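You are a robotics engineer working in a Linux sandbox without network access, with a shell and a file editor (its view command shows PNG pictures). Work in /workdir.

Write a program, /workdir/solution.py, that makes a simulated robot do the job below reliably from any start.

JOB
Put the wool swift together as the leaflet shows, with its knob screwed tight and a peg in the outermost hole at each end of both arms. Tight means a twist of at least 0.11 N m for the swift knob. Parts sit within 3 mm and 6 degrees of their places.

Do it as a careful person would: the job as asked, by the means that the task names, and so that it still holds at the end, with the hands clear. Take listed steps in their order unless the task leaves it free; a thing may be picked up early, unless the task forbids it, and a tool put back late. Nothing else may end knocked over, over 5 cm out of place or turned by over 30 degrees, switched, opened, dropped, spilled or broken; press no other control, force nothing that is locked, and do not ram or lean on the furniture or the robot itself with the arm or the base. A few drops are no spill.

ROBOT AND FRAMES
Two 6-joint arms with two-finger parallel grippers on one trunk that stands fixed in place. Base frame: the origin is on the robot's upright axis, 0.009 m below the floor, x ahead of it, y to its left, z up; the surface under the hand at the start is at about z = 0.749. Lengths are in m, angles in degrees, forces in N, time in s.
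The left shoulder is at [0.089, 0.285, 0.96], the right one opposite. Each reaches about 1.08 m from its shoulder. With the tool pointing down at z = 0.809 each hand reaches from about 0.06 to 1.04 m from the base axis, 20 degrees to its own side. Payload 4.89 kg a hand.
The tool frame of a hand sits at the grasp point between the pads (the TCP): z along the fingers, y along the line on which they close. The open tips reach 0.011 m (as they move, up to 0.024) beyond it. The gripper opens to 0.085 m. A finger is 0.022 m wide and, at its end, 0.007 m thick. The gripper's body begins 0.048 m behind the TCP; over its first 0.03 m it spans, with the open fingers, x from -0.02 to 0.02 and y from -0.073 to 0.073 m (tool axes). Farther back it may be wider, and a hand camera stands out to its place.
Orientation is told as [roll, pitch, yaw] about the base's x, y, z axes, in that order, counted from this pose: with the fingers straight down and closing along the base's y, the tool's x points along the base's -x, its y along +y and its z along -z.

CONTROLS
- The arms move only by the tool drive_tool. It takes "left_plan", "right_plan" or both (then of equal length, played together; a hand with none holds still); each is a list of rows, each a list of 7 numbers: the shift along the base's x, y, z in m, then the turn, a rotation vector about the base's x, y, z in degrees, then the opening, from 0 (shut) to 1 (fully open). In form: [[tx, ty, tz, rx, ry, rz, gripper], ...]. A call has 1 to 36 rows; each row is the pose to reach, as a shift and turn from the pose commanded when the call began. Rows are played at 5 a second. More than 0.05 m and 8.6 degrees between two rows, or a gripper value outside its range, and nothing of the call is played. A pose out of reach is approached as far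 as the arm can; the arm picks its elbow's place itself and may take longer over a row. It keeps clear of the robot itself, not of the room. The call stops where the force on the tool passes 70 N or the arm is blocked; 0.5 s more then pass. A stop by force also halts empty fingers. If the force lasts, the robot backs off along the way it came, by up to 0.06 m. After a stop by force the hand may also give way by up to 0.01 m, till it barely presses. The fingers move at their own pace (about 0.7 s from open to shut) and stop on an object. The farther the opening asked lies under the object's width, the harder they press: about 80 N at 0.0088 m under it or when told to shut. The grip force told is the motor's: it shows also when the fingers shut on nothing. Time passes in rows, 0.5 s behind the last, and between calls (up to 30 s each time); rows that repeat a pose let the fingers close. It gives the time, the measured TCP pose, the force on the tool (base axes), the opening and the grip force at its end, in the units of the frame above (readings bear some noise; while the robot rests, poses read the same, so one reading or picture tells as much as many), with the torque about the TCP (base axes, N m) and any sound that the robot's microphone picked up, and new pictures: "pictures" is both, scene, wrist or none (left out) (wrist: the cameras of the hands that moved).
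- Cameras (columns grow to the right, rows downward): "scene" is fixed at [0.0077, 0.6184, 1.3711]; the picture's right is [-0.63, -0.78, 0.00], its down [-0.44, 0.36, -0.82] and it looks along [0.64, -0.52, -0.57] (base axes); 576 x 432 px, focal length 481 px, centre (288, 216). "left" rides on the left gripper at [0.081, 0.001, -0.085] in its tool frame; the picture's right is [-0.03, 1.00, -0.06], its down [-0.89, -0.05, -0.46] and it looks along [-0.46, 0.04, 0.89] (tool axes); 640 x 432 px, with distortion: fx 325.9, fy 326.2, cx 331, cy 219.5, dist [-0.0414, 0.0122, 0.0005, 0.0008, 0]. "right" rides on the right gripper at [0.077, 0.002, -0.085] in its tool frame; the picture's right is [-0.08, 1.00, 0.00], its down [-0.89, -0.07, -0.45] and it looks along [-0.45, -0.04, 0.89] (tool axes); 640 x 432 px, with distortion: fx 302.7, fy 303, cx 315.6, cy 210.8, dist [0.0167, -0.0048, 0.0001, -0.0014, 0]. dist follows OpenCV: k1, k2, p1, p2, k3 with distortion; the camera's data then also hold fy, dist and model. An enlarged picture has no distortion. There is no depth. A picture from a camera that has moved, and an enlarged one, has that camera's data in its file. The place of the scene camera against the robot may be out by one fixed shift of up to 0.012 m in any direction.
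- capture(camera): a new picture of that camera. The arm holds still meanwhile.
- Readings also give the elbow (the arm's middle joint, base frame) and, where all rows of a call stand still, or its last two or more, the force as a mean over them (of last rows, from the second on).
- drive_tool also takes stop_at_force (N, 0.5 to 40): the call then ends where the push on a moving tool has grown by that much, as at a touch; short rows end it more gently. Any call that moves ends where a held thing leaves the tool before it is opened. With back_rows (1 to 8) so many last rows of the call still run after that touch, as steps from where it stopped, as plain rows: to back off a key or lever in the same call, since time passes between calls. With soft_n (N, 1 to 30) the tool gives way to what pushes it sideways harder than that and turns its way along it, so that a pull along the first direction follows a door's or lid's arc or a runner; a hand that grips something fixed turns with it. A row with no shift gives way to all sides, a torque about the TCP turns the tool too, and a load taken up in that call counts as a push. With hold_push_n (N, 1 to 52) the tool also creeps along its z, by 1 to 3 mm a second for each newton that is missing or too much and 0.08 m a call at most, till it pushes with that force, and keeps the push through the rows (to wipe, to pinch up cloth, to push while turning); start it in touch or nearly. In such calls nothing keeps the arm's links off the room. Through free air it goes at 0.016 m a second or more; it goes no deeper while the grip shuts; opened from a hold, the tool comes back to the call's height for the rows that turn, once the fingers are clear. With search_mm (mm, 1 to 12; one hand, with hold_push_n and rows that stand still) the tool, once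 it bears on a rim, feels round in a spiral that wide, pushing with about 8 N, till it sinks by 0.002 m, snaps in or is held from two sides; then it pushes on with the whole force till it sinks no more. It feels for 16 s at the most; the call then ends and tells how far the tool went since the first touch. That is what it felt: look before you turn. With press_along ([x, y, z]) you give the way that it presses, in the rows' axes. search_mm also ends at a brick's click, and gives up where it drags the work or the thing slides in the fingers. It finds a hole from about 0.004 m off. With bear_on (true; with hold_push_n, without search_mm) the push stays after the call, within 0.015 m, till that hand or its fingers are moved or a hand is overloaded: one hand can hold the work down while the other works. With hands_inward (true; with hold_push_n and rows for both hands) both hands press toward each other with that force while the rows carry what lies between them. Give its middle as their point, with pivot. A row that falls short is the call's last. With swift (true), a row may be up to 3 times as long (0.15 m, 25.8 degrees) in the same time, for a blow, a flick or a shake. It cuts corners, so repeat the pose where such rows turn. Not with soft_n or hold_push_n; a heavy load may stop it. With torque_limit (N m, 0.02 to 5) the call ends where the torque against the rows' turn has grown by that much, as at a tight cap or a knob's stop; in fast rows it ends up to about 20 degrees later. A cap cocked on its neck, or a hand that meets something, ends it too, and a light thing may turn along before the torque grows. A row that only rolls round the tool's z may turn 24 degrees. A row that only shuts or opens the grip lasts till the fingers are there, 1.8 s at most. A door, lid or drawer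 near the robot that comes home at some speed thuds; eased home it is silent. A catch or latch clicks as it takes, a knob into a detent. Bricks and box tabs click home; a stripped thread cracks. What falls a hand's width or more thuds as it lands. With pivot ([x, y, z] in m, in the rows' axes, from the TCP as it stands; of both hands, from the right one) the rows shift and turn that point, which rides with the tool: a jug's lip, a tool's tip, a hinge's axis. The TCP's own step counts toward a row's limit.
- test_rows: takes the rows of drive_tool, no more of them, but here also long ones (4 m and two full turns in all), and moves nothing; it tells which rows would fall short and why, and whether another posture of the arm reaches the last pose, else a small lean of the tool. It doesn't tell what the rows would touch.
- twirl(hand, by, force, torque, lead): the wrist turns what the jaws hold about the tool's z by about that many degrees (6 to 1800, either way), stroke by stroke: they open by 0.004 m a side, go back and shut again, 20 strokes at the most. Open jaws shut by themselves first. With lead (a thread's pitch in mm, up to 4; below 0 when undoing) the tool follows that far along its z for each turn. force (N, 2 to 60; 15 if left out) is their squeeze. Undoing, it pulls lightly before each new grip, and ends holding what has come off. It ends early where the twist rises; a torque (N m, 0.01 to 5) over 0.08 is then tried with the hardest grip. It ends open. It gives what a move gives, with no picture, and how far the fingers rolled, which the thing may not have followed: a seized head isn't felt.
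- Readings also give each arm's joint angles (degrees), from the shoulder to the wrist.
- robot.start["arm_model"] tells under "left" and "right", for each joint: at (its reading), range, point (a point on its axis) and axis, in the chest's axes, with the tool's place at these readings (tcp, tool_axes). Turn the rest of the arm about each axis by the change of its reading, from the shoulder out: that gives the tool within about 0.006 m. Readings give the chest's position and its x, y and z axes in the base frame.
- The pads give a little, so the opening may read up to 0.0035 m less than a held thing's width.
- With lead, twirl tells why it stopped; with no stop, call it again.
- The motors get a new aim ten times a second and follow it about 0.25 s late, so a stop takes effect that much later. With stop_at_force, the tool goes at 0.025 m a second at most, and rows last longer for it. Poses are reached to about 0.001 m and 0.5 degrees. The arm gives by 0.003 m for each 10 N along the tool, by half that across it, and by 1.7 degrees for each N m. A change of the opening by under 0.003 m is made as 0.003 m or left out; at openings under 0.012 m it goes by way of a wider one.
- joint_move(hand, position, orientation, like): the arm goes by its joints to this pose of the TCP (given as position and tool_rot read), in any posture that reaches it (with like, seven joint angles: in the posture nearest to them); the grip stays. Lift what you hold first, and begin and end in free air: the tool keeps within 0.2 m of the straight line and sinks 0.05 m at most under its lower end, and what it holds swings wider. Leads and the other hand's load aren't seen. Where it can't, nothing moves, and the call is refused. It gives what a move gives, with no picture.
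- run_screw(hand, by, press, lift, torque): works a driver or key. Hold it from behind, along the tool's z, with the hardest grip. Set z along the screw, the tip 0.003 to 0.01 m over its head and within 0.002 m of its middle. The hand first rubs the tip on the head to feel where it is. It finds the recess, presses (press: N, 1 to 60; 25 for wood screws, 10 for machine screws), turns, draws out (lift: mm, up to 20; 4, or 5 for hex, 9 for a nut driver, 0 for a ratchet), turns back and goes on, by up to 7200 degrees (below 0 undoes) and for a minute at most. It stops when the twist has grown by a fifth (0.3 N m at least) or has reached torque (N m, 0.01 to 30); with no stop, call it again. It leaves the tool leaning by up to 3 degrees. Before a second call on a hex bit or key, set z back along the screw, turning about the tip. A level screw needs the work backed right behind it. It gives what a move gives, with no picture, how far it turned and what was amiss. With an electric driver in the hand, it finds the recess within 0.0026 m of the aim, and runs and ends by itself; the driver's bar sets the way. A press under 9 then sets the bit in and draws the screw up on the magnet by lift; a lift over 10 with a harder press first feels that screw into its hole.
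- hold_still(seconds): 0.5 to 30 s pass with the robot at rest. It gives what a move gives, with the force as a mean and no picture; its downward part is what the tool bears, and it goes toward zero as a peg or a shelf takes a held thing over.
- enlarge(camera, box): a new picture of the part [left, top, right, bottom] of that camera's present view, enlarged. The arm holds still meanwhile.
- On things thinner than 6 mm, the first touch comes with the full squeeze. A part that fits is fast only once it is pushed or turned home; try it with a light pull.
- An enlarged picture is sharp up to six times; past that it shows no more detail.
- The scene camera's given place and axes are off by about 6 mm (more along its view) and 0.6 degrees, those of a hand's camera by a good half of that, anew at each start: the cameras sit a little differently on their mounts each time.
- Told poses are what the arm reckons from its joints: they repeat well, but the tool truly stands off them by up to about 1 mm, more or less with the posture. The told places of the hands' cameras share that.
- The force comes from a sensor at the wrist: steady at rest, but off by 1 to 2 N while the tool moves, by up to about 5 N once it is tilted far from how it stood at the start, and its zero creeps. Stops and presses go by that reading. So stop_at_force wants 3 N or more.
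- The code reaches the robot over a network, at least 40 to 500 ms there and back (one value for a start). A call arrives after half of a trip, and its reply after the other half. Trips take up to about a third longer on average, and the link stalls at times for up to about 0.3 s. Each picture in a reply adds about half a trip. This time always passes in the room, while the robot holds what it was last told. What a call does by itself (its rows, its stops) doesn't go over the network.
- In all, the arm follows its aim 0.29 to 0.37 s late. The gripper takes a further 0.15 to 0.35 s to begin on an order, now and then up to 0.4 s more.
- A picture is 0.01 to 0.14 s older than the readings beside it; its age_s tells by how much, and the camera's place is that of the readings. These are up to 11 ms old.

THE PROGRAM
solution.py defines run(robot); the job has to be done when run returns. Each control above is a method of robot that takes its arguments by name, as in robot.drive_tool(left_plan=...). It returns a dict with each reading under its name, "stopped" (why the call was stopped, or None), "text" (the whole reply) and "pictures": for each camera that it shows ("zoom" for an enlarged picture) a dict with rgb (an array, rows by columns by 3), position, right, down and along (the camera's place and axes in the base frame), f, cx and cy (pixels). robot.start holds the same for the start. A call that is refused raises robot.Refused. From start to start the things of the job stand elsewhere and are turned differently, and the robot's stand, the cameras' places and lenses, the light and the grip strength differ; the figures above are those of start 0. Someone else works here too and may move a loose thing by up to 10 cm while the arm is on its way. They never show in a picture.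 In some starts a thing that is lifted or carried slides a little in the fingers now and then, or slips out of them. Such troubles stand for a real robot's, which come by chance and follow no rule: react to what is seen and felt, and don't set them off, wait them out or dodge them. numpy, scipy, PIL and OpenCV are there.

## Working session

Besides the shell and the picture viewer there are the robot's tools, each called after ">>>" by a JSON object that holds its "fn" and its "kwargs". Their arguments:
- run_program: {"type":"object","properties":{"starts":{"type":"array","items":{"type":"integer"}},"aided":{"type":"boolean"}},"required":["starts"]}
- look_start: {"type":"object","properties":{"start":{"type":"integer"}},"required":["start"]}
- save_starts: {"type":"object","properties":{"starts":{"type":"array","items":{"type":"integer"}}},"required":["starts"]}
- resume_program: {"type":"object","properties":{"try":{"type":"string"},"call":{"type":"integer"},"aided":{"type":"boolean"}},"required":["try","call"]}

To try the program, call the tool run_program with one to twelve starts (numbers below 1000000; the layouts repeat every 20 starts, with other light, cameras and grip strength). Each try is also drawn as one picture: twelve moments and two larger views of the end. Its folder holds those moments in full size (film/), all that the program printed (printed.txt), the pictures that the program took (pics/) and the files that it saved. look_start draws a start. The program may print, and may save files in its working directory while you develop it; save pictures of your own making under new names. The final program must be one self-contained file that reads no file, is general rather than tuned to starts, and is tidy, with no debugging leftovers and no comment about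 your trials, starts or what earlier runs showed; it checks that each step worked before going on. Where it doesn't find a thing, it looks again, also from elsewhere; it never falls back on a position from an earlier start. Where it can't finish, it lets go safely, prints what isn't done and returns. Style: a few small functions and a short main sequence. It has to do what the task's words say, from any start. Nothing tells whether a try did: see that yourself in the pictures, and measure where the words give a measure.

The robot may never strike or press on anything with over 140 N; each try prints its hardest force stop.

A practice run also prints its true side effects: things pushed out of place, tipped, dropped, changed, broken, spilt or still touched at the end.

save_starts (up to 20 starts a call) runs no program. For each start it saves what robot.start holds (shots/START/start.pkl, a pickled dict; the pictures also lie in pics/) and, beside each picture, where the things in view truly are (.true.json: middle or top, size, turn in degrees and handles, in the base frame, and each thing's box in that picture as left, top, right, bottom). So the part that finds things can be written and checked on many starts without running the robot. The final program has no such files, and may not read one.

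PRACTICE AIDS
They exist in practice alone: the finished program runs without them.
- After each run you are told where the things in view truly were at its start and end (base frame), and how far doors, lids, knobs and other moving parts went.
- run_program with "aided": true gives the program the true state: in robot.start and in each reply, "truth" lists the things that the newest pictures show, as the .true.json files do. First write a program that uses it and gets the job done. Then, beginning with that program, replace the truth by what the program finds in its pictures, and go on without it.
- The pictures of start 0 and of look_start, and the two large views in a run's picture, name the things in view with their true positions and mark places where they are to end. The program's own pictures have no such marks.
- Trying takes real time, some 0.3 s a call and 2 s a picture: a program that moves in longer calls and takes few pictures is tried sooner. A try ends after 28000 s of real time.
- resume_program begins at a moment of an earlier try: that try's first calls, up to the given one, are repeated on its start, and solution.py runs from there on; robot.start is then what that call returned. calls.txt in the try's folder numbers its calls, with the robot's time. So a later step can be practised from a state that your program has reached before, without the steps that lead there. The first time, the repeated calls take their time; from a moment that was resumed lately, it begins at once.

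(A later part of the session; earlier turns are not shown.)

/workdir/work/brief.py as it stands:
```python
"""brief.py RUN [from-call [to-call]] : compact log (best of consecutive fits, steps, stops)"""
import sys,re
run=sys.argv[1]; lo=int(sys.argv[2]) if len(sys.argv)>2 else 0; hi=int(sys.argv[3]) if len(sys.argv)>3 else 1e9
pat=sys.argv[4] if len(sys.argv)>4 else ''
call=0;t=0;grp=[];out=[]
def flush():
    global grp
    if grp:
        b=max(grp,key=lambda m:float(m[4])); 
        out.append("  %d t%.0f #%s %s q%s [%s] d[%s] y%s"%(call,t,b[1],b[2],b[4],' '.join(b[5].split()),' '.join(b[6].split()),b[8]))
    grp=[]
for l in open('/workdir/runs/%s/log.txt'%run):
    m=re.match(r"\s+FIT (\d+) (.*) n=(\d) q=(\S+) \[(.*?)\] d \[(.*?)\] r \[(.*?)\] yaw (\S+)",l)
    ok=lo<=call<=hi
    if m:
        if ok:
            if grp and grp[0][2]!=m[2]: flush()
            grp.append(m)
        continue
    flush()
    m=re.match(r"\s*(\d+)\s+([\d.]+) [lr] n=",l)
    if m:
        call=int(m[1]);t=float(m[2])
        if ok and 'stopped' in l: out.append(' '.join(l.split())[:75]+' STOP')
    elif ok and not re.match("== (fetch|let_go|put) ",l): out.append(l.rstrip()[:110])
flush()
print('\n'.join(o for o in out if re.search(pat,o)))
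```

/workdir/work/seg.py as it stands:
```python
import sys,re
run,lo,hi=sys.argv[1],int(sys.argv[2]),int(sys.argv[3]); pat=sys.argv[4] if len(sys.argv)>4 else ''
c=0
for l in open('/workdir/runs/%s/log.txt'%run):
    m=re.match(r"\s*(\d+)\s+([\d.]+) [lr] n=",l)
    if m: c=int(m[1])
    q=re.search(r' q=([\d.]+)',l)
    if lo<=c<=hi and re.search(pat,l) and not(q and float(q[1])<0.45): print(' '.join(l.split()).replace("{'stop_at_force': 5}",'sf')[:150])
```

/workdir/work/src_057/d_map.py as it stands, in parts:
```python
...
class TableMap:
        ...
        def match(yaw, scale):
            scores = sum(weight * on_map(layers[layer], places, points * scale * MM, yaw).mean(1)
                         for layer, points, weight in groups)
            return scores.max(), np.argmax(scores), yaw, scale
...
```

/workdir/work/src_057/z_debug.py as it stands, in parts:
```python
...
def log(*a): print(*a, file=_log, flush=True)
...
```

```bash
cd /workdir && cat src/a_head.py src/e_hand.py src/z_debug.py; cat build.sh
```

```text
"""Put the wool swift together: feet, spacer, washer, arms, washer, knob and four pegs.

The hand cameras map the table. Each part is measured by fitting its outline to close-ups, where
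it lies and again in the fingers, and is then lowered under a force guard. Units: m, degrees, N.
"""
from contextlib import suppress
from dataclasses import dataclass, replace
from functools import partial
from itertools import cycle, product, takewhile

import cv2
import numpy as np
from scipy import ndimage
from scipy.optimize import least_squares
from scipy.spatial import cKDTree
from scipy.spatial.transform import Rotation

MM = 0.001
UP = np.array([0.0, 0.0, 1.0])
FULL_OPENING = 0.085
FINGER_TIP = 0.024      # how far the tips reach beyond the TCP
FINGER_GAP = 0.008      # left between a thing and each opened finger
PITCH = 1.25 * MM       # of the spindle's thread
LEAN = 35               # how far a hand on the table can lean to its camera's side
TIGHT = 0.25            # N m, well over the twist asked for

# The kit's proportions in mm; the cameras measure its actual scale. Length, width and height:
SIZES = {
    "spindle foot": (260, 44, 20), "cross foot": (260, 44, 20), "spindle": (8, 8, 72),
    "lower arm": (420, 32, 16), "upper arm": (420, 32, 16), "arm end": (40, 32, 16), "inner hole": (40, 32, 16),
    "peg block": (200, 50, 23), "block end": (50, 50, 23), "washer rest": (110, 44, 8),
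    "spacer": (40, 40, 34), "fallen spacer": (40, 34, 40), "washer": (32, 32, 5), "fallen washer": (32, 6, 25),
    "knob": (31, 31, 22), "fallen knob": (32, 24, 25), "peg": (16, 16, 95), "fallen peg": (110, 13, 15),
}
BORE, TENON, INNER_CIRCLE, PEG_CIRCLE, WASHER_POST = 4.45, 15, 130, 190, 16
# Round things: their corners (radius, depth) from the top down, and the rims and walls that show.
PROFILES = {
    "spindle": ([(2.9, 0), (4, 1.2), (4, 10)], [0, 1], [1]),
    "spacer": ([(20, 0.9), (20, 33.5)], [0, 1], [0]),
    "washer": ([(16, 0.5), (16, 4.6)], [0, 1], []),
    "knob": ([(13.1, 0), (17, 3.2), (17, 16.2), (11, 18), (11, 22), (4, 22.01)], [0, 1, 2, 4, 5], []),
    "peg": ([(4, 0), (8.5, 5.1), (8.5, 11.4), (6.5, 16), (6.5, 85.5), (7.4, 88.8), (7.4, 95), (4, 95.01), (4, 109)],
            [0, 1, 6, 8], [1, 3, 5]),
}
# The angles from upright at which round parts may come to rest after a fall.
TILTS = {"washer": (0, 25, 50, 90), "spacer": (0, 90), "knob": (0, 90, 180), "peg": (75, 90, 105)}
FEET, ARMS = ("spindle foot", "cross foot"), ("lower arm", "upper arm")
BARS = FEET + ARMS
STACK = (*FEET, "spacer", "washer", *ARMS, "washer", "knob")


class Trouble(Exception):
    """A step did not work as it should."""


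class Slip(Trouble):
    """A part has left the fingers."""


def wrap(angle, period=360):
    return (angle + period / 2) % period - period / 2


def spin(vector):
    return Rotation.from_rotvec(vector, degrees=True).as_matrix()


def axes(roll, pitch, yaw):
    return Rotation.from_euler("xyz", [roll, pitch, yaw], degrees=True).as_matrix()


def heading(yaw):
    return spin(yaw * UP)[:, 0]


def bearing(vector):
    return np.degrees(np.arctan2(vector[1], vector[0]))


def span(vectors):
    """Level length."""
    return np.hypot(vectors[..., 0], vectors[..., 1])


def box_points(low, high, pitch=6 * MM):
    sides = [np.linspace(a, b, int(np.ceil((b - a) / pitch)) + 1) for a, b in zip(low, high)]
    return np.stack(np.meshgrid(*sides), -1).reshape(-1, 3)


# ---------------------------------------------------------------- hands

LENS = np.array([-0.08, 0.0, 0.085])    # roughly, in the tool's axes, whose z is taken to point up
WRIST = 0.242                           # behind the TCP


class Hand:
    """An arm with its gripper and camera, and the thing that it holds."""

    def __init__(self, robot, side):
        self.robot, self.side = robot, side
        self.shoulder = np.add(robot.start["arm_model"][side]["point"][0], robot.start["chest position"])
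        self.sign = np.sign(self.shoulder[1])
        self.mount, self.opening, self.shut, self.held = np.zeros(6), FULL_OPENING, False, None
        self.read(robot.start)
        self.first_tool, self.first_view = self.tool, View(robot.start["pictures"][side], self.mount)

    def read(self, reply):
        pos, rot, self.width, self.force, self.torque = (np.array(reply[f"{self.side}_{name}"]) for name in (
            "position", "tool_rot", "width", "ft_force", "wrist_torque"))
        tool = Thing("tool", pos, axes(*rot))
        self.held, self.tool = self.held and self.held.moved_with(self.tool, tool), tool

    def spare_reach(self, places, axis=UP):
        """How much farther out than these places the tool could go."""
        wrist = places + WRIST * axis - self.shoulder
        lean = np.arctan2(np.sum((axis * wrist)[..., :2], -1) / span(wrist), axis[..., 2])
        reach = np.sqrt(0.817 ** 2 - (wrist[..., 2] + 0.1 * np.sin(lean)) ** 2) + 0.1 * np.cos(lean)
        return np.hypot(reach, 0.133) - 0.006 - span(wrist)

    def easy_yaw(self, pos):
        """The tool's yaw at this place with the wrist in the middle of its range."""
        out = pos - self.shoulder
        return bearing(out) + self.sign * np.degrees(np.arcsin(0.133 / span(out)))

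    def coordinates(self, tool):
        roll, pitch, yaw = Rotation.from_matrix(tool.rot).as_euler("xyz", degrees=True)
        middle = self.easy_yaw(tool.pos)
        return np.array([*tool.pos, roll, pitch, middle + np.clip(wrap(yaw - middle), -174, 174)])

    def drive(self, rows, **options):
        """Play rows of shifts and turns, and tell whether they were stopped."""
        plan = [[*map(float, row), 0 if self.shut else float(self.opening / FULL_OPENING)] for row in rows]
        reply = self.robot.drive_tool(**{f"{self.side}_plan": plan}, **options)
        self.read(reply)
        if self.held and (self.width < 0.7 * self.held.size[1] or "left the tool" in str(reply["stopped"])):
            lost, self.held = self.held, None
            raise Slip(f"the {lost.kind} slipped out of the fingers")
        return bool(reply["stopped"])

    def way_to(self, tool, step):
        """The straight way to a pose, bent inwards where it would lead out of reach."""
        start, end = self.coordinates(self.tool), self.coordinates(tool)
        count = int(max(np.linalg.norm((end - start)[:3]) / step, np.linalg.norm((end - start)[3:]) / 7.5)) + 1
        way = np.linspace(start, end, count + 1)[[*range(count + 1), count]]
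        out = (way[1:, :3] - self.shoulder) * (1, 1, 0)
        spare = self.spare_reach(way[1:, :3], Rotation.from_euler("xyz", way[1:, 3:], degrees=True).apply(UP))
        way[1:, :3] += out * (np.minimum(spare, 0) / span(out))[:, None]
        return way

    def sweep(self, tool):
        """Points that the gripper and its load pass on the way to a pose."""
        points = box_points((-0.1, -0.05, 0), (0.01, 0.05, 0), 0.02)
        if self.held:
            points = np.vstack([points, self.tool.local(self.held.bulk())])
        return np.array([row[:3] + points @ axes(*row[3:]).T for row in self.way_to(tool, 0.02)])

    def go(self, tool, step=0.04, **options):
        way = self.way_to(tool, step)
        per_call = 36 if np.ptp(way[:, 5]) < 160 else 20
        for first in range(0, len(way) - 1, per_call):
            leg = way[first:first + per_call + 1]
            turns = Rotation.from_euler("xyz", leg[:, 3:], degrees=True)
            rows = np.hstack([leg[:, :3] - leg[0, :3], (turns * turns[0].inv()).as_rotvec(degrees=True)])
            if self.drive(rows[1:], **options):
                if "stop_at_force" not in options:
                    raise Trouble(f"the {self.side} hand was blocked")
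                return True
            if np.linalg.norm(self.tool.pos - leg[-1, :3]) > 0.02:
                raise Trouble(f"the {self.side} hand did not get where it should")
        return False

    def feel_to(self, tool, force=5, step=0.003):
        """Move slowly to a pose, and tell whether something was touched on the way."""
        return self.go(tool, step, stop_at_force=force)

    def swing(self, angle, about, step, **options):
        """Turn about an upright axis through a point."""
        angles = np.linspace(0, angle, int(abs(angle) / step) + 2)[1:]
        pivot = ((about - self.tool.pos) * (1, 1, 0)).tolist()
        return self.drive(np.outer(angles, np.eye(6)[5]), pivot=pivot, **options)

    def aim(self, target, tolerance):
        """Shift the held thing till its lower end is over the point that target() gives.

        The arm lands a little off each time and leaves out very small moves, so each correction goes
        by way of a step aside. Lastly it is told to be where it is, or it may yet jump on the way down.
        """
        for count in range(1, 30):
            miss = (target() - self.held.base) * (1, 1, 0)
            if span(miss) + 0.5 * MM / count < tolerance:
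                self.drive([(*(miss / count - miss), 0, 0, 0)])
                return
            self.drive([(*(miss / count + (aside, 0, 0)), 0, 0, 0) for aside in (0.006, 0.006, 0, 0)])

    def shut_on(self, thing):
        """Grip a thing. The pads square it up between them, but leave its pitch as it is."""
        self.shut = True
        self.drive(np.zeros((4, 6)))
        if abs(self.width - thing.size[1]) > 4.5 * MM:
            raise Trouble(f"the fingers did not close on the {thing.kind}")
        pitch = bearing(thing.rot[:, 2] @ self.tool.rot[:, (2, 0)])
        place = self.tool.placed(self.tool.local(thing.pos) * (1, 0, 1))
        self.held = replace(thing, pos=place, rot=self.tool.rot @ axes(0, pitch, 0))

    def release(self):
        self.shut, self.held = False, None
        self.drive(np.zeros((4, 6)))

    def bringing(self, goal):
        """The tool's pose that brings the held thing to the goal."""
        return self.tool.moved_with(self.held, goal)

    def rise(self, z):
        if self.tool.pos[2] < z - 0.003:
            self.go(self.tool.raised(z - self.tool.pos[2]), 0.025)

    def park(self):
        home = Thing("tool", np.array([0.42, 0.6 * self.sign, 1.08]), np.eye(3))
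        if np.linalg.norm(home.pos - self.tool.pos) > 0.02:
            self.rise(1.03)
            self.go(home)

    def look(self, thing):
        """A close-up of a thing."""
        frames = {"spindle": (0, 15), "peg": (32, 41), "fallen peg": (8, 65), **dict.fromkeys(BARS, (8, 50))}
        depth, radius = frames.get(thing.kind, (8, 35))
        point = self.first_tool.placed(self.tool.local(thing.placed(-depth * MM * UP)))
        middle = np.array(self.first_view.rgb.shape[1::-1]) / 2
        half = middle * np.clip(radius * self.first_view.pixels_per_mm(point) / middle[1], 1 / 6, 1)
        centre = np.clip(self.first_view.project(point), half, 2 * middle - half)
        box = [int(value) for value in (*(centre - half), *(centre + half))]
        return View(self.robot.enlarge(camera=self.side, box=box)["pictures"]["zoom"], self.mount)

    def overview(self):
        """The camera's whole picture, down to where the fingers begin."""
        view = View(self.robot.capture(camera=self.side)["pictures"][self.side], self.mount)
        tips = self.tool.placed(np.array([(-0.012, y, -0.015) for y in (-0.05, 0.05)]))
        view.rgb = view.rgb[:int(view.project(tips)[:, 1].min())]
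        return view


def grip_pose(thing):
    """The tool as it holds a thing across its y axis."""
    tip_height = {"washer": -1, "spacer": 12, "knob": 4.5}.get(thing.kind, 3.5) * MM
    height = -12 * MM if thing.kind == "peg" else FINGER_TIP + tip_height - thing.size[2]
    return Thing("tool", thing.placed(np.array([43 * (thing.kind in BARS) * thing.mm, 0, height])), thing.rot)


def gripper_bulk(tool, thing):
    """Points that fill the gripper as it is opened round a thing, the camera with its line of sight, and the wrist."""
    half = thing.size[1] / 2 + FINGER_GAP
    boxes = [((-0.011, -half - 0.008, -FINGER_TIP), (0.011, half + 0.008, 0.014)),
             ((-0.015, -half - 0.026, 0.02), (0.015, half + 0.026, 0.048)),
             ((-0.02, -0.07, 0.055), (0.02, 0.07, 0.08)), ((-0.11, -0.03, 0.068), (-0.06, 0.03, 0.09)),
             ((-0.038, -0.04, 0.1), (0.038, 0.04, 0.18)), ((-0.08, -0.11, 0.22), (0.08, 0.11, 0.26))]
    points = tool.placed(np.concatenate([box_points(low, high, 0.011) for low, high in boxes]))
    return np.concatenate([points, np.linspace(thing.pos, tool.placed(LENS), 12)])


def viewpoint(point, rot, distance, side):
    """A tool pose from which the camera sees a point past the fingers, from that far above it."""
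    return Thing("tool", point + rot @ (np.array([-0.3, side, 1]) * distance - LENS), rot)


def calibrate(hand, end):
    """Find how the camera sits on the hand from looks at an arm's end, and return that end."""
    views, pixels, values = [], [], np.zeros(9)

    def misses(trial):
        hand.mount[:] = trial[:6]
        hole = end.pos + trial[6:] * MM
        gaps = [(view.project(hole) - pixel) / view.pixels_per_mm(hole) for view, pixel in zip(views, pixels)]
        return np.concatenate([np.ravel(gaps) / 0.12, trial / (4, 4, 4, 0.4, 0.4, 0.4, 8, 8, 8)])
    for roll, yaw, distance, side in ((0, 0, 0.42, 0), (0, 0, 0.27, 0.6), (-25, 0, 0.29, 0), (0, 85, 0.24, 0),
                                      (0, 0, 0.23, 0), (0, -85, 0.24, 0), (25, 0, 0.29, 0), (0, 0, 0.27, -0.6)):
        guess = replace(end, pos=end.pos + values[6:] * MM)
        hand.go(viewpoint(guess.pos, axes(roll, 0, yaw), distance, side))
        views.append(hand.look(guess))
        pixels.append(views[-1].project(measure(views[-1:], guess, shift=(6, 6, 0), turn=(0, 0, 1), scale=2).pos))
        values = least_squares(misses, values).x
    if abs(misses(values)[:-9]).max() > 10:
        hand.mount[:] = 0
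        raise Trouble("the looks at an arm's end did not agree")
    return measure(views, guess, shift=(1, 1, 1), turn=(0, 0, 1), scale=2)



# ================================================================ development only
import pickle, time, traceback
np.set_printoptions(precision=4, suppress=True, linewidth=200)
_log = open("log.txt", "w"); _rec = {"fits": [], "surveys": []}
def log(*a): print(*a, file=_log, flush=True)
def _meta(v): return ({k: x for k, x in v.picture.items() if k != "rgb"}, v.mount.copy(), len(v.rgb))
def _t(t): return (t.kind, t.pos.copy(), t.rot.copy(), t.scale)
_fit = fit
def fit(thing, views, *a, **kw):
    kw.update(zip(("shift", "turn", "scale"), a))
    t, q = _fit(thing, views, **kw)
    log("  FIT %d %s n=%d q=%.2f" % (len(_rec["fits"]), thing.kind, len(views), q), t.pos, "d", np.round(thing.local(t.pos) * 1000, 1),
        "r", np.round(Rotation.from_matrix(thing.rot.T @ t.rot).as_rotvec(degrees=True), 1), "yaw %.1f s %.3f" % (t.yaw, t.scale))
    _rec["fits"].append((_t(thing), [_meta(v) for v in views], kw, _t(t), q, traceback.extract_stack()[-2].name))
    return t, q
_drive = Hand.drive
def _logged_drive(self, rows, **kw):
    try: return _drive(self, rows, **kw)
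    finally:
        r = self.reply
        log("%4d %6.1f %s n=%d" % (self.robot.calls, r["time_s"], self.side[0], len(rows)), self.tool.pos, r[self.side + "_tool_rot"], "w%.1f" % (self.width * 1000), "F", self.force, "Tz", self.torque[2],
            {k: v for k, v in kw.items() if k != "pivot"} or "", (r["stopped"] or "")[:110])
Hand.drive = _logged_drive
_read = Hand.read
def _kept_read(self, reply): self.reply = reply; _read(self, reply)
Hand.read = _kept_read
_map_init = TableMap.__init__
def _kept_map(self, views, z, *a): _rec["surveys"].append(([_meta(v) for v in views], z)); _map_init(self, views, z, *a)
TableMap.__init__ = _kept_map
_find = TableMap.find
def _logged_find(self, kind, *a):
    t = _find(self, kind, *a); log("  MAP", kind, t.pos, "yaw %.0f" % t.yaw); return t
TableMap.find = _logged_find
_calibrate = calibrate
def calibrate(hand, hole):
    p = _calibrate(hand, hole); log("CAL", hand.side, hand.mount, p.pos, p.scale); return p
class _Counted:
    def __init__(self, robot): self.r, self.calls, self.start, self.Refused = robot, 0, robot.start, robot.Refused
    def __getattr__(self, name):
        def call(**kw):
            self.calls += 1
            r = getattr(self.r, name)(**kw)
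            for t in r.get("truth") or []:
                line = (t["name"], t["centre"], t["yaw"], t["tilt"], t["foot_top_z"])
                if str(line) not in _truths: _truths.add(str(line)); log("      TRUTH", *line)
            for k in r:
                if "sound" in k or "heard" in k: log("   SOUND", r[k]); print(self.calls, "sound", r[k])
            return r
        return call
_truths = set()
def _traced(name):
    f = globals()[name]
    def g(bench, *a, **kw):
        log("==", name, *[getattr(x, "kind", getattr(x, "side", x)) for x in a], "call", bench.hands[0].robot.calls)
        if name in ("add_part", "set_peg", "straighten_arms"):
            _rec.setdefault("states", {})[bench.hands[0].robot.calls] = (name, bench.level, bench.scale, [h.mount.copy() for h in bench.hands], [_t(t) for t in bench.swift], [_t(t) for t in bench.loose])
        try: return f(bench, *a, **kw)
        except Trouble as t: log("!! TROUBLE in", name, t); raise
    globals()[name] = g
for _n in "turn_arms salvage survey locate fetch set_down put tighten inspect check_pegs set_peg add_part let_go set_up_foot stand_up take_fallen tip_over put_in_block find_fallen".split():
    if _n in globals(): _traced(_n)
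_run = run
def run(robot):
    t0 = time.time(); robot = _Counted(robot)
    try: _run(robot)
    except Exception as e: print("CRASH", repr(e)[:300], [(f.name, f.lineno) for f in traceback.extract_tb(e.__traceback__)][1:]); log(traceback.format_exc())
    finally:
        pickle.dump(_rec, open("rec.pkl", "wb")); print("calls", robot.calls, "real %.0f s" % (time.time() - t0), "cpu %.0f" % time.process_time())
cd /workdir; cat src/[a-y]_*.py src/z_debug.py > solution.py; python -c "import ast;ast.parse(open('solution.py').read())"; wc -l solution.py
```

```bash
cd /workdir && cat work/ins.py; python work/ins.py 050 051 054 056 057 060 | tail -40
```

```text
exec(open('/workdir/work/dev.py').read())
import re
rows=[]
for run in sorted(sum([glob.glob('/workdir/runs/%s_*'%a) for a in sys.argv[1:]],[])):
    r=pickle.load(open(run+'/rec.pkl','rb')); F=r['fits']; tool=None; cur=None; num=None
    for l in open(run+'/log.txt'):
        m=re.match(r"\s*(\d+)\s+[\d.]+ ([lr]) n=(\d+) \[(.*?)\] \[(.*?)\] w(\S+) F \[(.*?)\]",l)
        if m: call=int(m[1]); side=m[2]; tool=Thing('tool',np.array(m[4].split(),float),axes(*map(float,m[5].split(',')))); force=np.array(m[7].split(),float); continue
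        if l.startswith('== set_peg'): num=l.split()[2]
        if 'SOUND' in l and rows and rows[-1]['run']==run and call-rows[-1]['call']<9: rows[-1]['thud']=1
        m=re.match(r"\s+FIT (\d+)",l)
        if not m: continue
        g,vs,kw,t,q,who=F[int(m[1])]; sh=tuple(kw.get('shift',())); T=Thing(*t)
        if sh==(0.5,0.5,0): peg,ptool,f0=T,tool,force; cur=None
        elif sh==(1.5,2,1): hole=T
        elif sh==(0.3,0.3,3):
            if cur is None:
                p=peg.moved_with(ptool,tool)
                cur=dict(run=run,call=call,num=num,side=side,aim=hole.local(peg.base)[:2]*1000,miss=hole.local(p.base)*1000,tilt=np.degrees(p.rot[:,2]@hole.rot)[:2],dz=[],thud=0,F=(force-f0)@hole.rot,fit=int(m[1]),s=hole.scale); rows.append(cur); k=0
            k+=1
            if k%2: first=(q,T)
            else: cur['dz'].append(round(1000*float(max(first,(q,T),key=lambda x:x[0])[1].pos[2]-hole.pos[2]),1))
np.set_printoptions(precision=2)
bad=[x for x in rows if len(x['dz'])<3 or min(x['dz'])<-1.5 or x['thud']]
print(len(rows),'insertions',len(bad),'bad')
for x in bad: print(x['run'][-12:],x['call'],x['fit'],x['num'],x['side'],'aim',x['aim'],'miss',x['miss'],'tilt',x['tilt'],x['dz'],'F',x['F'],'thud'*x['thud'])
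M=np.array([x['miss'][:2] for x in rows]); A=np.array([x['aim'] for x in rows]); print('miss',M.mean(0),M.std(0),'aim',A.mean(0),A.std(0),'drift',(M-A).std(0))
im=np.full((500,500,3),255,np.uint8)
for k in range(-4,5): cv2.line(im,(250+k*50,0),(250+k*50,500),(220,220,220) if k else (0,0,0)); cv2.line(im,(0,250+k*50),(500,250+k*50),(220,220,220) if k else (0,0,0))
for x in rows: b=any(x is y for y in bad); cv2.circle(im,(int(250+250*x['miss'][0]),int(250-250*x['miss'][1])),5 if b else 2,(255,0,0) if b else (0,90,0),-1)
Image.fromarray(im).save('/workdir/work/o.png')
300 insertions 11 bad
050_start124 437 125 inner r aim [ 0.23 -0.04] miss [ 0.49 -0.37 -2.7 ] tilt [ 0.06 -0.02] [1.7, 0.9, -13.8] F [0.23 0.28 0.6 ] 
051_start103 869 820 2 r aim [ 0.01 -0.09] miss [-0.44  0.31 -2.85] tilt [-0.14  0.05] [0.1, -1.4, -3.3] F [-0.04 -0.45  0.4 ] 
054_start107 775 337 3 r aim [0.27 0.21] miss [ 0.19  0.31 -2.63] tilt [ 0.6 -0.2] [0.0, 0.2, -0.4] F [-0.38  0.23  0.6 ] thud
054_start111 689 205 1 r aim [ 0.21 -0.19] miss [ 0.05 -0.55 -3.46] tilt [0.49 0.15] [-0.8, -0.7, -1.8] F [0.65 0.19 1.4 ] 
057_start146 475 146 0 r aim [ 0.27 -0.02] miss [ 0.7  -0.47 -3.58] tilt [0.13 0.26] [1.7] F [ 0.46 -0.44  0.3 ] 
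057_start148 549 224 2 r aim [0.3 0.1] miss [ 0.66  0.16 -3.38] tilt [0.19 0.03] [-1.8] F [-0.15  0.52  0.6 ] 
057_start150 651 286 4 r aim [ 0.23 -0.17] miss [ 0.05 -0.08 -4.03] tilt [ 0.68 -0.35] [-0.3, -0.1, -1.6] F [ 0.31 -0.07  0.6 ] 
060_start164 690 304 4 r aim [ 0.42 -0.03] miss [ 0.1   0.17 -3.98] tilt [ 0.23 -0.03] [-1.9] F [-1.41 -0.08  0.3 ] thud
060_start164 1304 732 0 r aim [0.11 0.19] miss [-0.    0.02 -2.91] tilt [-0.45  0.01] [-2.4] F [ 0.18 -0.13  0.8 ] 
060_start164 1375 804 0 r aim [1.18 0.28] miss [ 0.71  0.25 -3.16] tilt [ 0.41 -0.21] [-2.6] F [0.04 0.2  0.3 ] 
060_start169 713 303 4 r aim [0.05 0.11] miss [ 0.55 -0.04 -2.78] tilt [0.13 0.29] [-1.5] F [ 0.3  -0.28  0.6 ] 
miss [0.13 0.01] [0.24 0.27] aim [0.18 0.02] [0.14 0.11] drift [0.23 0.24]
```

```bash
cd /workdir && cat > work/drift.py <<'E'
import glob,re,sys,numpy as np
D={}
for run in sorted(sum([glob.glob('/workdir/runs/%s_*'%a) for a in sys.argv[1:]],[])):
    prev=None; inpeg=False; seq=None
    for l in open(run+'/log.txt'):
        m=re.match(r"\s*(\d+)\s+[\d.]+ ([lr]) n=(\d+) \[(.*?)\] \[(.*?)\] w(\S+) F \[(.*?)\]",l)
        if l.startswith('== set_peg'): inpeg=True
        if not m: continue
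        p=np.array(m[4].split(),float); n=int(m[3])
        if inpeg and n==1: seq=0
        elif seq is not None:
            seq+=1
            if seq<=4 and 'stop_at' in l: D.setdefault(seq,[]).append((p-prev)*1000)
            else: seq=None
        if inpeg and n==1: D.setdefault(0,[]).append((p-prev)*1000)
        prev=p
for k in sorted(D):
    d=np.array(D[k]); print(k,len(d),d.mean(0).round(2),d.std(0).round(2),'p95',np.percentile(np.hypot(d[:,0],d[:,1]),[50,90,95,99]).round(2))
E
python work/drift.py 054 056 057 060; python work/brief.py 060_start164 660 700
```

```text
0 235 [ 0.01 -0.01 -0.02] [0.07 0.07 0.08] p95 [0.   0.14 0.14 0.35]
1 234 [ 3.00e-02  1.00e-02 -1.57e+01] [0.28 0.24 2.63] p95 [0.22 0.53 0.71 1.27]
2 206 [-0.   -0.01 -2.63] [0.19 0.17 0.66] p95 [0.2  0.36 0.42 0.56]
3 206 [-0.01 -0.02 -3.46] [0.19 0.19 0.64] p95 [0.2  0.34 0.41 0.9 ]
4 206 [ 0.03  0.02 -3.96] [0.19 0.19 1.13] p95 [0.22 0.36 0.44 0.67]
  661 t1495 #276 peg q0.99 [0.3541 -0.0152 0.9356] d[0.3 0.3 0.] y95.2
  661 t1495 #277 arm end q0.85 [0.3547 -0.015 0.8125] d[0.1 0. 0.3] y-175.1
  663 t1497 #278 peg q0.99 [0.3544 -0.016 0.9357] d[0.1 0.2 -0.] y95.2
  663 t1497 #279 arm end q0.84 [0.3547 -0.015 0.8125] d[0.1 0. 0.3] y-175.1
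  665 t1500 #280 peg q0.99 [0.3541 -0.0158 0.9357] d[-0. 0. 0.] y95.2
  665 t1500 #281 arm end q0.86 [0.3547 -0.015 0.8125] d[0.1 0. 0.3] y-175.1
  667 t1502 #282 peg q0.99 [0.354 -0.0156 0.9357] d[-0. -0.1 -0.] y95.2
  667 t1502 #283 arm end q0.84 [0.3547 -0.015 0.8125] d[0.1 0. 0.3] y-175.1
  669 t1505 #284 peg q0.99 [0.3539 -0.0155 0.9356] d[-0.2 -0.3 -0.] y95.2
  669 t1505 #285 arm end q0.88 [0.3548 -0.0152 0.8125] d[0.1 0.2 0.3] y-175.1
  671 t1508 #286 peg q0.99 [0.3535 -0.0154 0.9356] d[0. -0.1 -0.] y95.2
  671 t1508 #287 arm end q0.80 [0.3549 -0.0151 0.8125] d[-0. 0.2 0.3] y-175.1
  673 t1510 #288 peg q0.99 [0.3538 -0.0155 0.9357] d[-0. -0. 0.] y95.2
  673 t1510 #289 arm end q0.90 [0.3549 -0.0151 0.8125] d[-0. 0.2 0.3] y-175.1
  675 t1513 #290 peg q1.00 [0.3537 -0.0151 0.9356] d[0. 0.1 0.] y95.2
  675 t1513 #291 arm end q0.82 [0.3548 -0.0151 0.8124] d[0.1 0.1 0.2] y-175.1
  677 t1515 #292 peg q1.00 [0.3538 -0.0156 0.9356] d[-0.2 -0.1 0.] y95.2
  677 t1515 #293 arm end q0.84 [0.3548 -0.0152 0.8124] d[0.1 0.2 0.2] y-175.1
  679 t1518 #294 peg q0.99 [0.3539 -0.0156 0.9356] d[0.1 0. 0.] y95.2
  679 t1518 #295 arm end q0.89 [0.3548 -0.0151 0.8124] d[0. 0.2 0.3] y-175.1
  681 t1520 #296 peg q0.99 [0.3539 -0.0157 0.9355] d[0. 0.1 -0.] y95.2
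  681 t1520 #297 arm end q0.85 [0.3548 -0.0151 0.8124] d[0.1 0.2 0.2] y-175.1
  683 t1523 #298 peg q0.99 [0.3538 -0.0157 0.9356] d[0. 0. -0.] y95.2
  683 t1523 #299 arm end q0.85 [0.3548 -0.0151 0.8124] d[0. 0.2 0.2] y-175.1
  685 t1526 #300 peg q1.00 [0.354 -0.0152 0.9357] d[0. 0. 0.] y95.2
  685 t1526 #301 arm end q0.84 [0.3548 -0.0151 0.8124] d[0.1 0.2 0.2] y-175.1
  687 t1528 #302 peg q0.99 [0.3539 -0.0155 0.9356] d[-0. -0.1 0.] y95.2
  687 t1528 #303 arm end q0.88 [0.3548 -0.0151 0.8124] d[0.1 0.2 0.2] y-175.1
  690 t1535 #304 arm end q0.54 [0.3546 -0.0151 0.8105] d[0.3 0.2 -1.6] y-175.1
   SOUND thud, thud
  694 t1545 #308 arm end q0.42 [0.3422 -0.0129 0.823] d[10.2 -6.1 0.3] y-178.8
  696 t1548 #310 arm end q0.19 [0.3526 -0.002 0.8167] d[-1.4 -16. 0.] y177.5
  698 t1551 #314 arm end q0.15 [0.354 -0.0133 0.8221] d[-1.5 -4.6 0.1] y178.9
  700 t1556 #316 arm end q0.18 [0.3555 -0.0045 0.8164] d[-4. -13.3 -0.2] y-177.0
!! TROUBLE in set_peg the arm end was not seen where it should be
```

```bash
cd /workdir && python work/seg.py 060_start164 652 694 | grep -v FIT | cut -c1-200
```

```text
653 1479.9 r n=7 [ 0.2423 -0.0411 1.0378] [0.2, 0.0, 94.9] w16.4 F [ 1.6 -0.3 0. ] Tz -0.01
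655 1482.6 r n=4 [ 0.3554 -0.0136 1.0383] [-0.1, -0.3, 95.2] w16.4 F [ 0.7 -0.9 -0.1] Tz 0.0
656 1487.9 r n=21 [ 0.3547 -0.015 0.9418] [0.2, -0.7, 95.2] w16.4 F [ 1.2 -0.7 0.3] Tz 0.0 sf
658 1491.2 r n=5 [ 0.3552 -0.0153 0.9237] [0.6, -0.5, 95.2] w16.4 F [ 1.6 -0.8 -0.1] Tz 0.02 sf
661 1494.6 r n=4 [ 0.3545 -0.0161 0.9234] [0.6, -0.5, 95.2] w16.4 F [ 1.8 -1.1 -0.1] Tz 0.0
663 1497.2 r n=4 [ 0.3551 -0.0169 0.9235] [0.6, -0.5, 95.2] w16.4 F [ 1.4 -0.4 0.6] Tz -0.01
665 1499.8 r n=4 [ 0.3548 -0.0167 0.9235] [0.6, -0.5, 95.2] w16.4 F [ 1.7 -0.7 -0.1] Tz 0.0
667 1502.4 r n=4 [ 0.3546 -0.0165 0.9235] [0.6, -0.5, 95.2] w16.4 F [ 1.7 -0.9 -0.5] Tz 0.0
669 1505.0 r n=4 [ 0.3543 -0.0162 0.9234] [0.6, -0.5, 95.2] w16.4 F [ 2. -0.8 0. ] Tz 0.0
671 1507.5 r n=4 [ 0.3538 -0.0162 0.9233] [0.6, -0.5, 95.2] w16.4 F [ 1.6 -0.8 0.1] Tz 0.0
673 1510.1 r n=4 [ 0.354 -0.0162 0.9234] [0.6, -0.5, 95.2] w16.4 F [ 1.8 -1.5 -0.2] Tz -0.01
675 1512.7 r n=4 [ 0.3541 -0.0159 0.9234] [0.6, -0.5, 95.2] w16.4 F [ 1.8 -1. -0.4] Tz -0.01
677 1515.3 r n=4 [ 0.3541 -0.0162 0.9234] [0.6, -0.5, 95.2] w16.4 F [ 1.3 -0.7 0. ] Tz -0.01
679 1517.9 r n=4 [ 0.3542 -0.0163 0.9234] [0.6, -0.5, 95.2] w16.4 F [ 1.8 -0.5 0. ] Tz -0.01
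681 1520.5 r n=4 [ 0.3543 -0.0164 0.9233] [0.6, -0.5, 95.2] w16.4 F [ 1.6 -0.3 0.1] Tz -0.01
683 1523.1 r n=4 [ 0.3542 -0.0164 0.9234] [0.6, -0.5, 95.2] w16.4 F [ 1.8 -0.3 -0.2] Tz -0.01
685 1525.8 r n=4 [ 0.3545 -0.0159 0.9235] [0.6, -0.5, 95.2] w16.4 F [ 1.6 -1.2 0.1] Tz 0.0
687 1528.4 r n=4 [ 0.3543 -0.0162 0.9234] [0.6, -0.5, 95.2] w16.4 F [ 1.4 -1.2 0.4] Tz -0.01
689 1530.4 r n=1 [ 0.3545 -0.0162 0.9234] [0.6, -0.5, 95.2] w16.4 F [ 1.4 -1. 0.4] Tz 0.0
690 1534.9 r n=17 [ 0.3549 -0.016 0.908 ] [0.8, -0.3, 94.8] w16.4 F [ 2.8 -1. 0.7] Tz -0.01 sf
SOUND thud, thud
692 1541.1 r n=22 [ 0.3545 -0.0166 0.9279] [1.0, -0.3, 94.7] w16.4 F [ 1.4 -1. -0.3] Tz -0.02
693 1543.3 r n=6 [ 0.3543 -0.0167 1.0384] [1.0, -0.3, 94.7] w16.4 F [ 1.2 -0.9 -0.4] Tz -0.02
694 1545.2 r n=4 [ 0.4662 -0.0217 1.0385] [0.0, 0.1, 95.1] w16.4 F [ 0.5 -1.3 -0.3] Tz 0.0
```

```bash
cd /workdir && cat > work/drift2.py <<'E'
import glob,re,sys,numpy as np
R=[]
for run in sorted(sum([glob.glob('/workdir/runs/%s_*'%a) for a in sys.argv[1:]],[])):
    prev=None; seq=None
    for l in open(run+'/log.txt'):
        m=re.match(r"\s*(\d+)\s+[\d.]+ ([lr]) n=(\d+) \[(.*?)\] \[(.*?)\] w(\S+) F \[(.*?)\]",l)
        if l.startswith('== set_peg'): inpeg=True
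        if l.startswith('== add_part') or l.startswith('== set_up'): inpeg=False
        if not m: continue
        p=np.array(m[4].split(),float); n=int(m[3]); r=np.array(m[5].split(','),float)
        if n==1: seq=0
        elif seq is not None:
            seq+=1
            if seq<=4 and 'stop_at' in l and inpeg: R.append((seq,n,*((p-prev)*1000),*(r-pr)))
            else: seq=None
        prev=p; pr=r
R=np.array(R)
for lo,hi in ((0,2),(2,3),(3,4),(4,5),(5,7),(7,10),(10,13),(13,15),(15,17),(17,30)):
    s=R[(-R[:,4]>=lo)&(-R[:,4]<hi)]
    if len(s): print(lo,hi,len(s),'pos',s[:,2:4].std(0).round(2),'rot',s[:,5:].std(0).round(2),'frac rot changed',(abs(s[:,5:]).max(1)>0.11).mean().round(2))
E
python work/drift2.py 050 051 054 056 057 060
```

```text
0 2 65 pos [0.18 0.16] rot [0.02 0.02 0.  ] frac rot changed 0.0
2 3 220 pos [0.17 0.15] rot [0.02 0.01 0.01] frac rot changed 0.0
3 4 356 pos [0.19 0.19] rot [0.02 0.02 0.01] frac rot changed 0.0
4 5 188 pos [0.19 0.18] rot [0.02 0.02 0.01] frac rot changed 0.0
5 7 52 pos [0.21 0.19] rot [0.01 0.   0.  ] frac rot changed 0.0
10 13 16 pos [0.58 0.49] rot [0.24 0.27 0.34] frac rot changed 0.62
13 15 89 pos [0.23 0.15] rot [0.01 0.01 0.01] frac rot changed 0.0
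15 17 210 pos [0.25 0.2 ] rot [0.03 0.02 0.03] frac rot changed 0.0
17 30 22 pos [0.31 0.4 ] rot [0.23 0.13 0.04] frac rot changed 0.32
```

```bash
cd /workdir && cat > work/drift3.py <<'E'
import glob,re,sys,numpy as np
for run in sorted(sum([glob.glob('/workdir/runs/%s_*'%a) for a in sys.argv[1:]],[])):
    prev=None; seq=None; k=0
    for l in open(run+'/log.txt'):
        m=re.match(r"\s*(\d+)\s+[\d.]+ ([lr]) n=(\d+) \[(.*?)\] \[(.*?)\] w(\S+) F \[(.*?)\]",l)
        if l.startswith('== set_peg'): inpeg=True
        if l.startswith('== add_part') or l.startswith('== set_up'): inpeg=False
        if not m: continue
        p=np.array(m[4].split(),float); n=int(m[3]); r=np.array(m[5].split(','),float)
        if n==4 and 'stop_at' not in l: k+=1
        elif n!=1 and seq is None: k=0
        if n==1: seq=0
        elif seq is not None:
            seq+=1
            if seq<=1 and 'stop_at' in l and inpeg:
                d=(p-prev)*1000
                if abs(r-pr).max()>0.11 or np.hypot(*d[:2])>0.65: print(run[-12:],m[1],m[2],'n',n,'aims',k,p,d.round(1),pr,(r-pr).round(1),l.split('}')[-1].strip()[:40])
            else: seq=None
        prev=p; pr=r
E
python work/drift3.py 050 051 054 056 057 060
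```

```text
050_start130 591 r n 5 aims 0 [ 0.8667 -0.141   0.9204] [  0.9  -0.4 -18.3] [-0.1  0.  87.7] [0.7 0.1 0. ] 
050_start132 578 r n 17 aims 5 [ 0.5378 -0.0627  0.9005] [ -0.7  -0.1 -14.7] [-0.1  0.1  3.2] [0. 0. 0.] 
051_start103 1023 r n 5 aims 0 [ 0.5765 -0.4806  0.7702] [ -0.7  -0.3 -12.2] [ -0.2   0.4 -15.6] [ 0.3 -0.6  0. ] 
051_start103 1125 r n 6 aims 0 [0.599  0.0777 0.7705] [ -0.1   0.  -12.2] [  0.2   0.  -40.7] [-0.5 -0.1  0. ] 
051_start104 998 r n 6 aims 0 [ 0.4504 -0.1934  0.761 ] [  0.5   0.2 -12.2] [ 0.1 -0.2 94.8] [-0.2  0.4  0. ] 
051_start104 1014 r n 5 aims 0 [ 0.6699 -0.5032  0.7626] [ -0.8  -0.8 -12. ] [ -0.2 -34.7  76.7] [ 0.5 -0.4 -0.8] 
051_start110 1087 r n 12 aims 3 [ 0.5873 -0.567   0.7602] [ -0.1  -0.4 -27. ] [ -0.1 -35.7  60.1] [ 0.  -0.2  0. ] stopped in row 11 (right hand): the forc
051_start110 1333 r n 12 aims 4 [ 0.5918 -0.5657  0.7605] [  0.   -0.1 -27.5] [  0.1 -35.   62. ] [ 0.  -0.3  0. ] stopped in row 12 (right hand): the forc
051_start110 1435 r n 12 aims 1 [ 0.5873 -0.5669  0.7595] [  0.2  -0.1 -27. ] [  0.1 -35.2  56.7] [-0.1 -0.4  0.1] stopped in row 12 (right hand): the forc
054_start103 547 r n 17 aims 2 [ 0.5045 -0.2731  0.912 ] [ -0.1  -0.8 -15.1] [ -0.2   0.4 -54.4] [0. 0. 0.] 
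054_start107 791 r n 6 aims 0 [0.804  0.0047 0.7681] [ -1.   -0.4 -12.8] [  0.    0.1 -32.9] [ 0.   0.  -0.5] 
054_start107 806 r n 6 aims 0 [ 0.7333 -0.5592  0.7703] [ -1.    0.8 -12.4] [  0.1 -34.7  74.9] [-0.2 -0.5  0.7] 
054_start107 822 r n 12 aims 4 [ 0.836  -0.2356  0.8404] [ -0.3   0.1 -26.7] [  0.6  54.1 -80.4] [0.  0.2 0. ] stopped in row 12 (right hand): the forc
054_start111 857 r n 5 aims 0 [ 0.7264 -0.2164  0.7764] [  0.4   0.8 -11.7] [  0.1  -0.1 -27. ] [-0.3  0.4  0. ] 
054_start111 872 r n 6 aims 0 [ 0.4928 -0.5276  0.7757] [  0.1  -0.2 -12.7] [  0. -35.  61.] [ 0.   0.  -0.5] 
054_start111 1052 r n 12 aims 1 [ 0.6968 -0.4604  0.8479] [  0.8  -0.1 -27.8] [  0.6  54.4 -92.6] [0. 0. 0.] stopped in row 12 (right hand): the forc
056_start134 512 r n 5 aims 0 [ 0.7796 -0.1066  0.9048] [  0.2  -1.5 -18.2] [ 0.   0.3 54.3] [0. 0. 0.] 
056_start135 458 r n 5 aims 0 [ 0.8462 -0.073   0.9384] [  0.2  -0.5 -17.6] [-0.4  0.  82. ] [ 0.7 -0.2  0. ] 
057_start137 511 r n 17 aims 6 [ 0.6497 -0.3824  0.9171] [ -0.1   0.7 -16.3] [ 0.1  0.5 -3.8] [0. 0. 0.] 
057_start146 475 r n 17 aims 4 [ 0.5017 -0.0271  0.9164] [ -0.6   0.4 -15.1] [-0.1  0.8 95.1] [0. 0. 0.] 
057_start157 505 r n 17 aims 5 [ 0.6715 -0.0483  0.917 ] [ -0.8  -0.3 -15.9] [ 0.  -0.4 -5. ] [0. 0. 0.] 
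060_start164 690 r n 17 aims 14 [ 0.3549 -0.016   0.908 ] [  0.4   0.2 -15.4] [ 0.6 -0.5 95.2] [ 0.2  0.2 -0.4] 
060_start164 930 r n 5 aims 0 [ 0.5485 -0.4452  0.7626] [ -0.4  -0.2 -12. ] [  0.5 -35.   72.4] [-0.5  0.3  0.3] 
060_start164 1418 r n 6 aims 0 [ 0.5101 -0.2432  0.7609] [ -1.7   0.  -12.9] [-0.1  0.  88.9] [0. 0. 0.] 
060_start164 1645 r n 5 aims 0 [0.495  0.1789 0.7613] [ -0.3  -1.2 -11.7] [  0.3   0.  -83.5] [0. 0. 0.] 
060_start164 1660 r n 5 aims 0 [ 0.5482 -0.4438  0.7629] [  0.2   0.1 -11.5] [  0.  -35.   74.5] [ 0.  -0.1 -0.5] 
060_start165 520 r n 17 aims 9 [ 0.47   -0.0033  0.8901] [  0.4   0.6 -15.2] [-0.4  0.4 49.7] [0. 0. 0.] 
060_start166 595 r n 17 aims 4 [ 0.6525 -0.2196  0.9142] [  0.8   0.  -15.5] [0.1 0.  5.2] [0. 0. 0.] 
060_start174 522 r n 5 aims 0 [ 0.7797 -0.1042  0.9047] [ -0.1  -0.2 -18.6] [ 0.1  0.  54.3] [-0.5  0.   0. ] 
```

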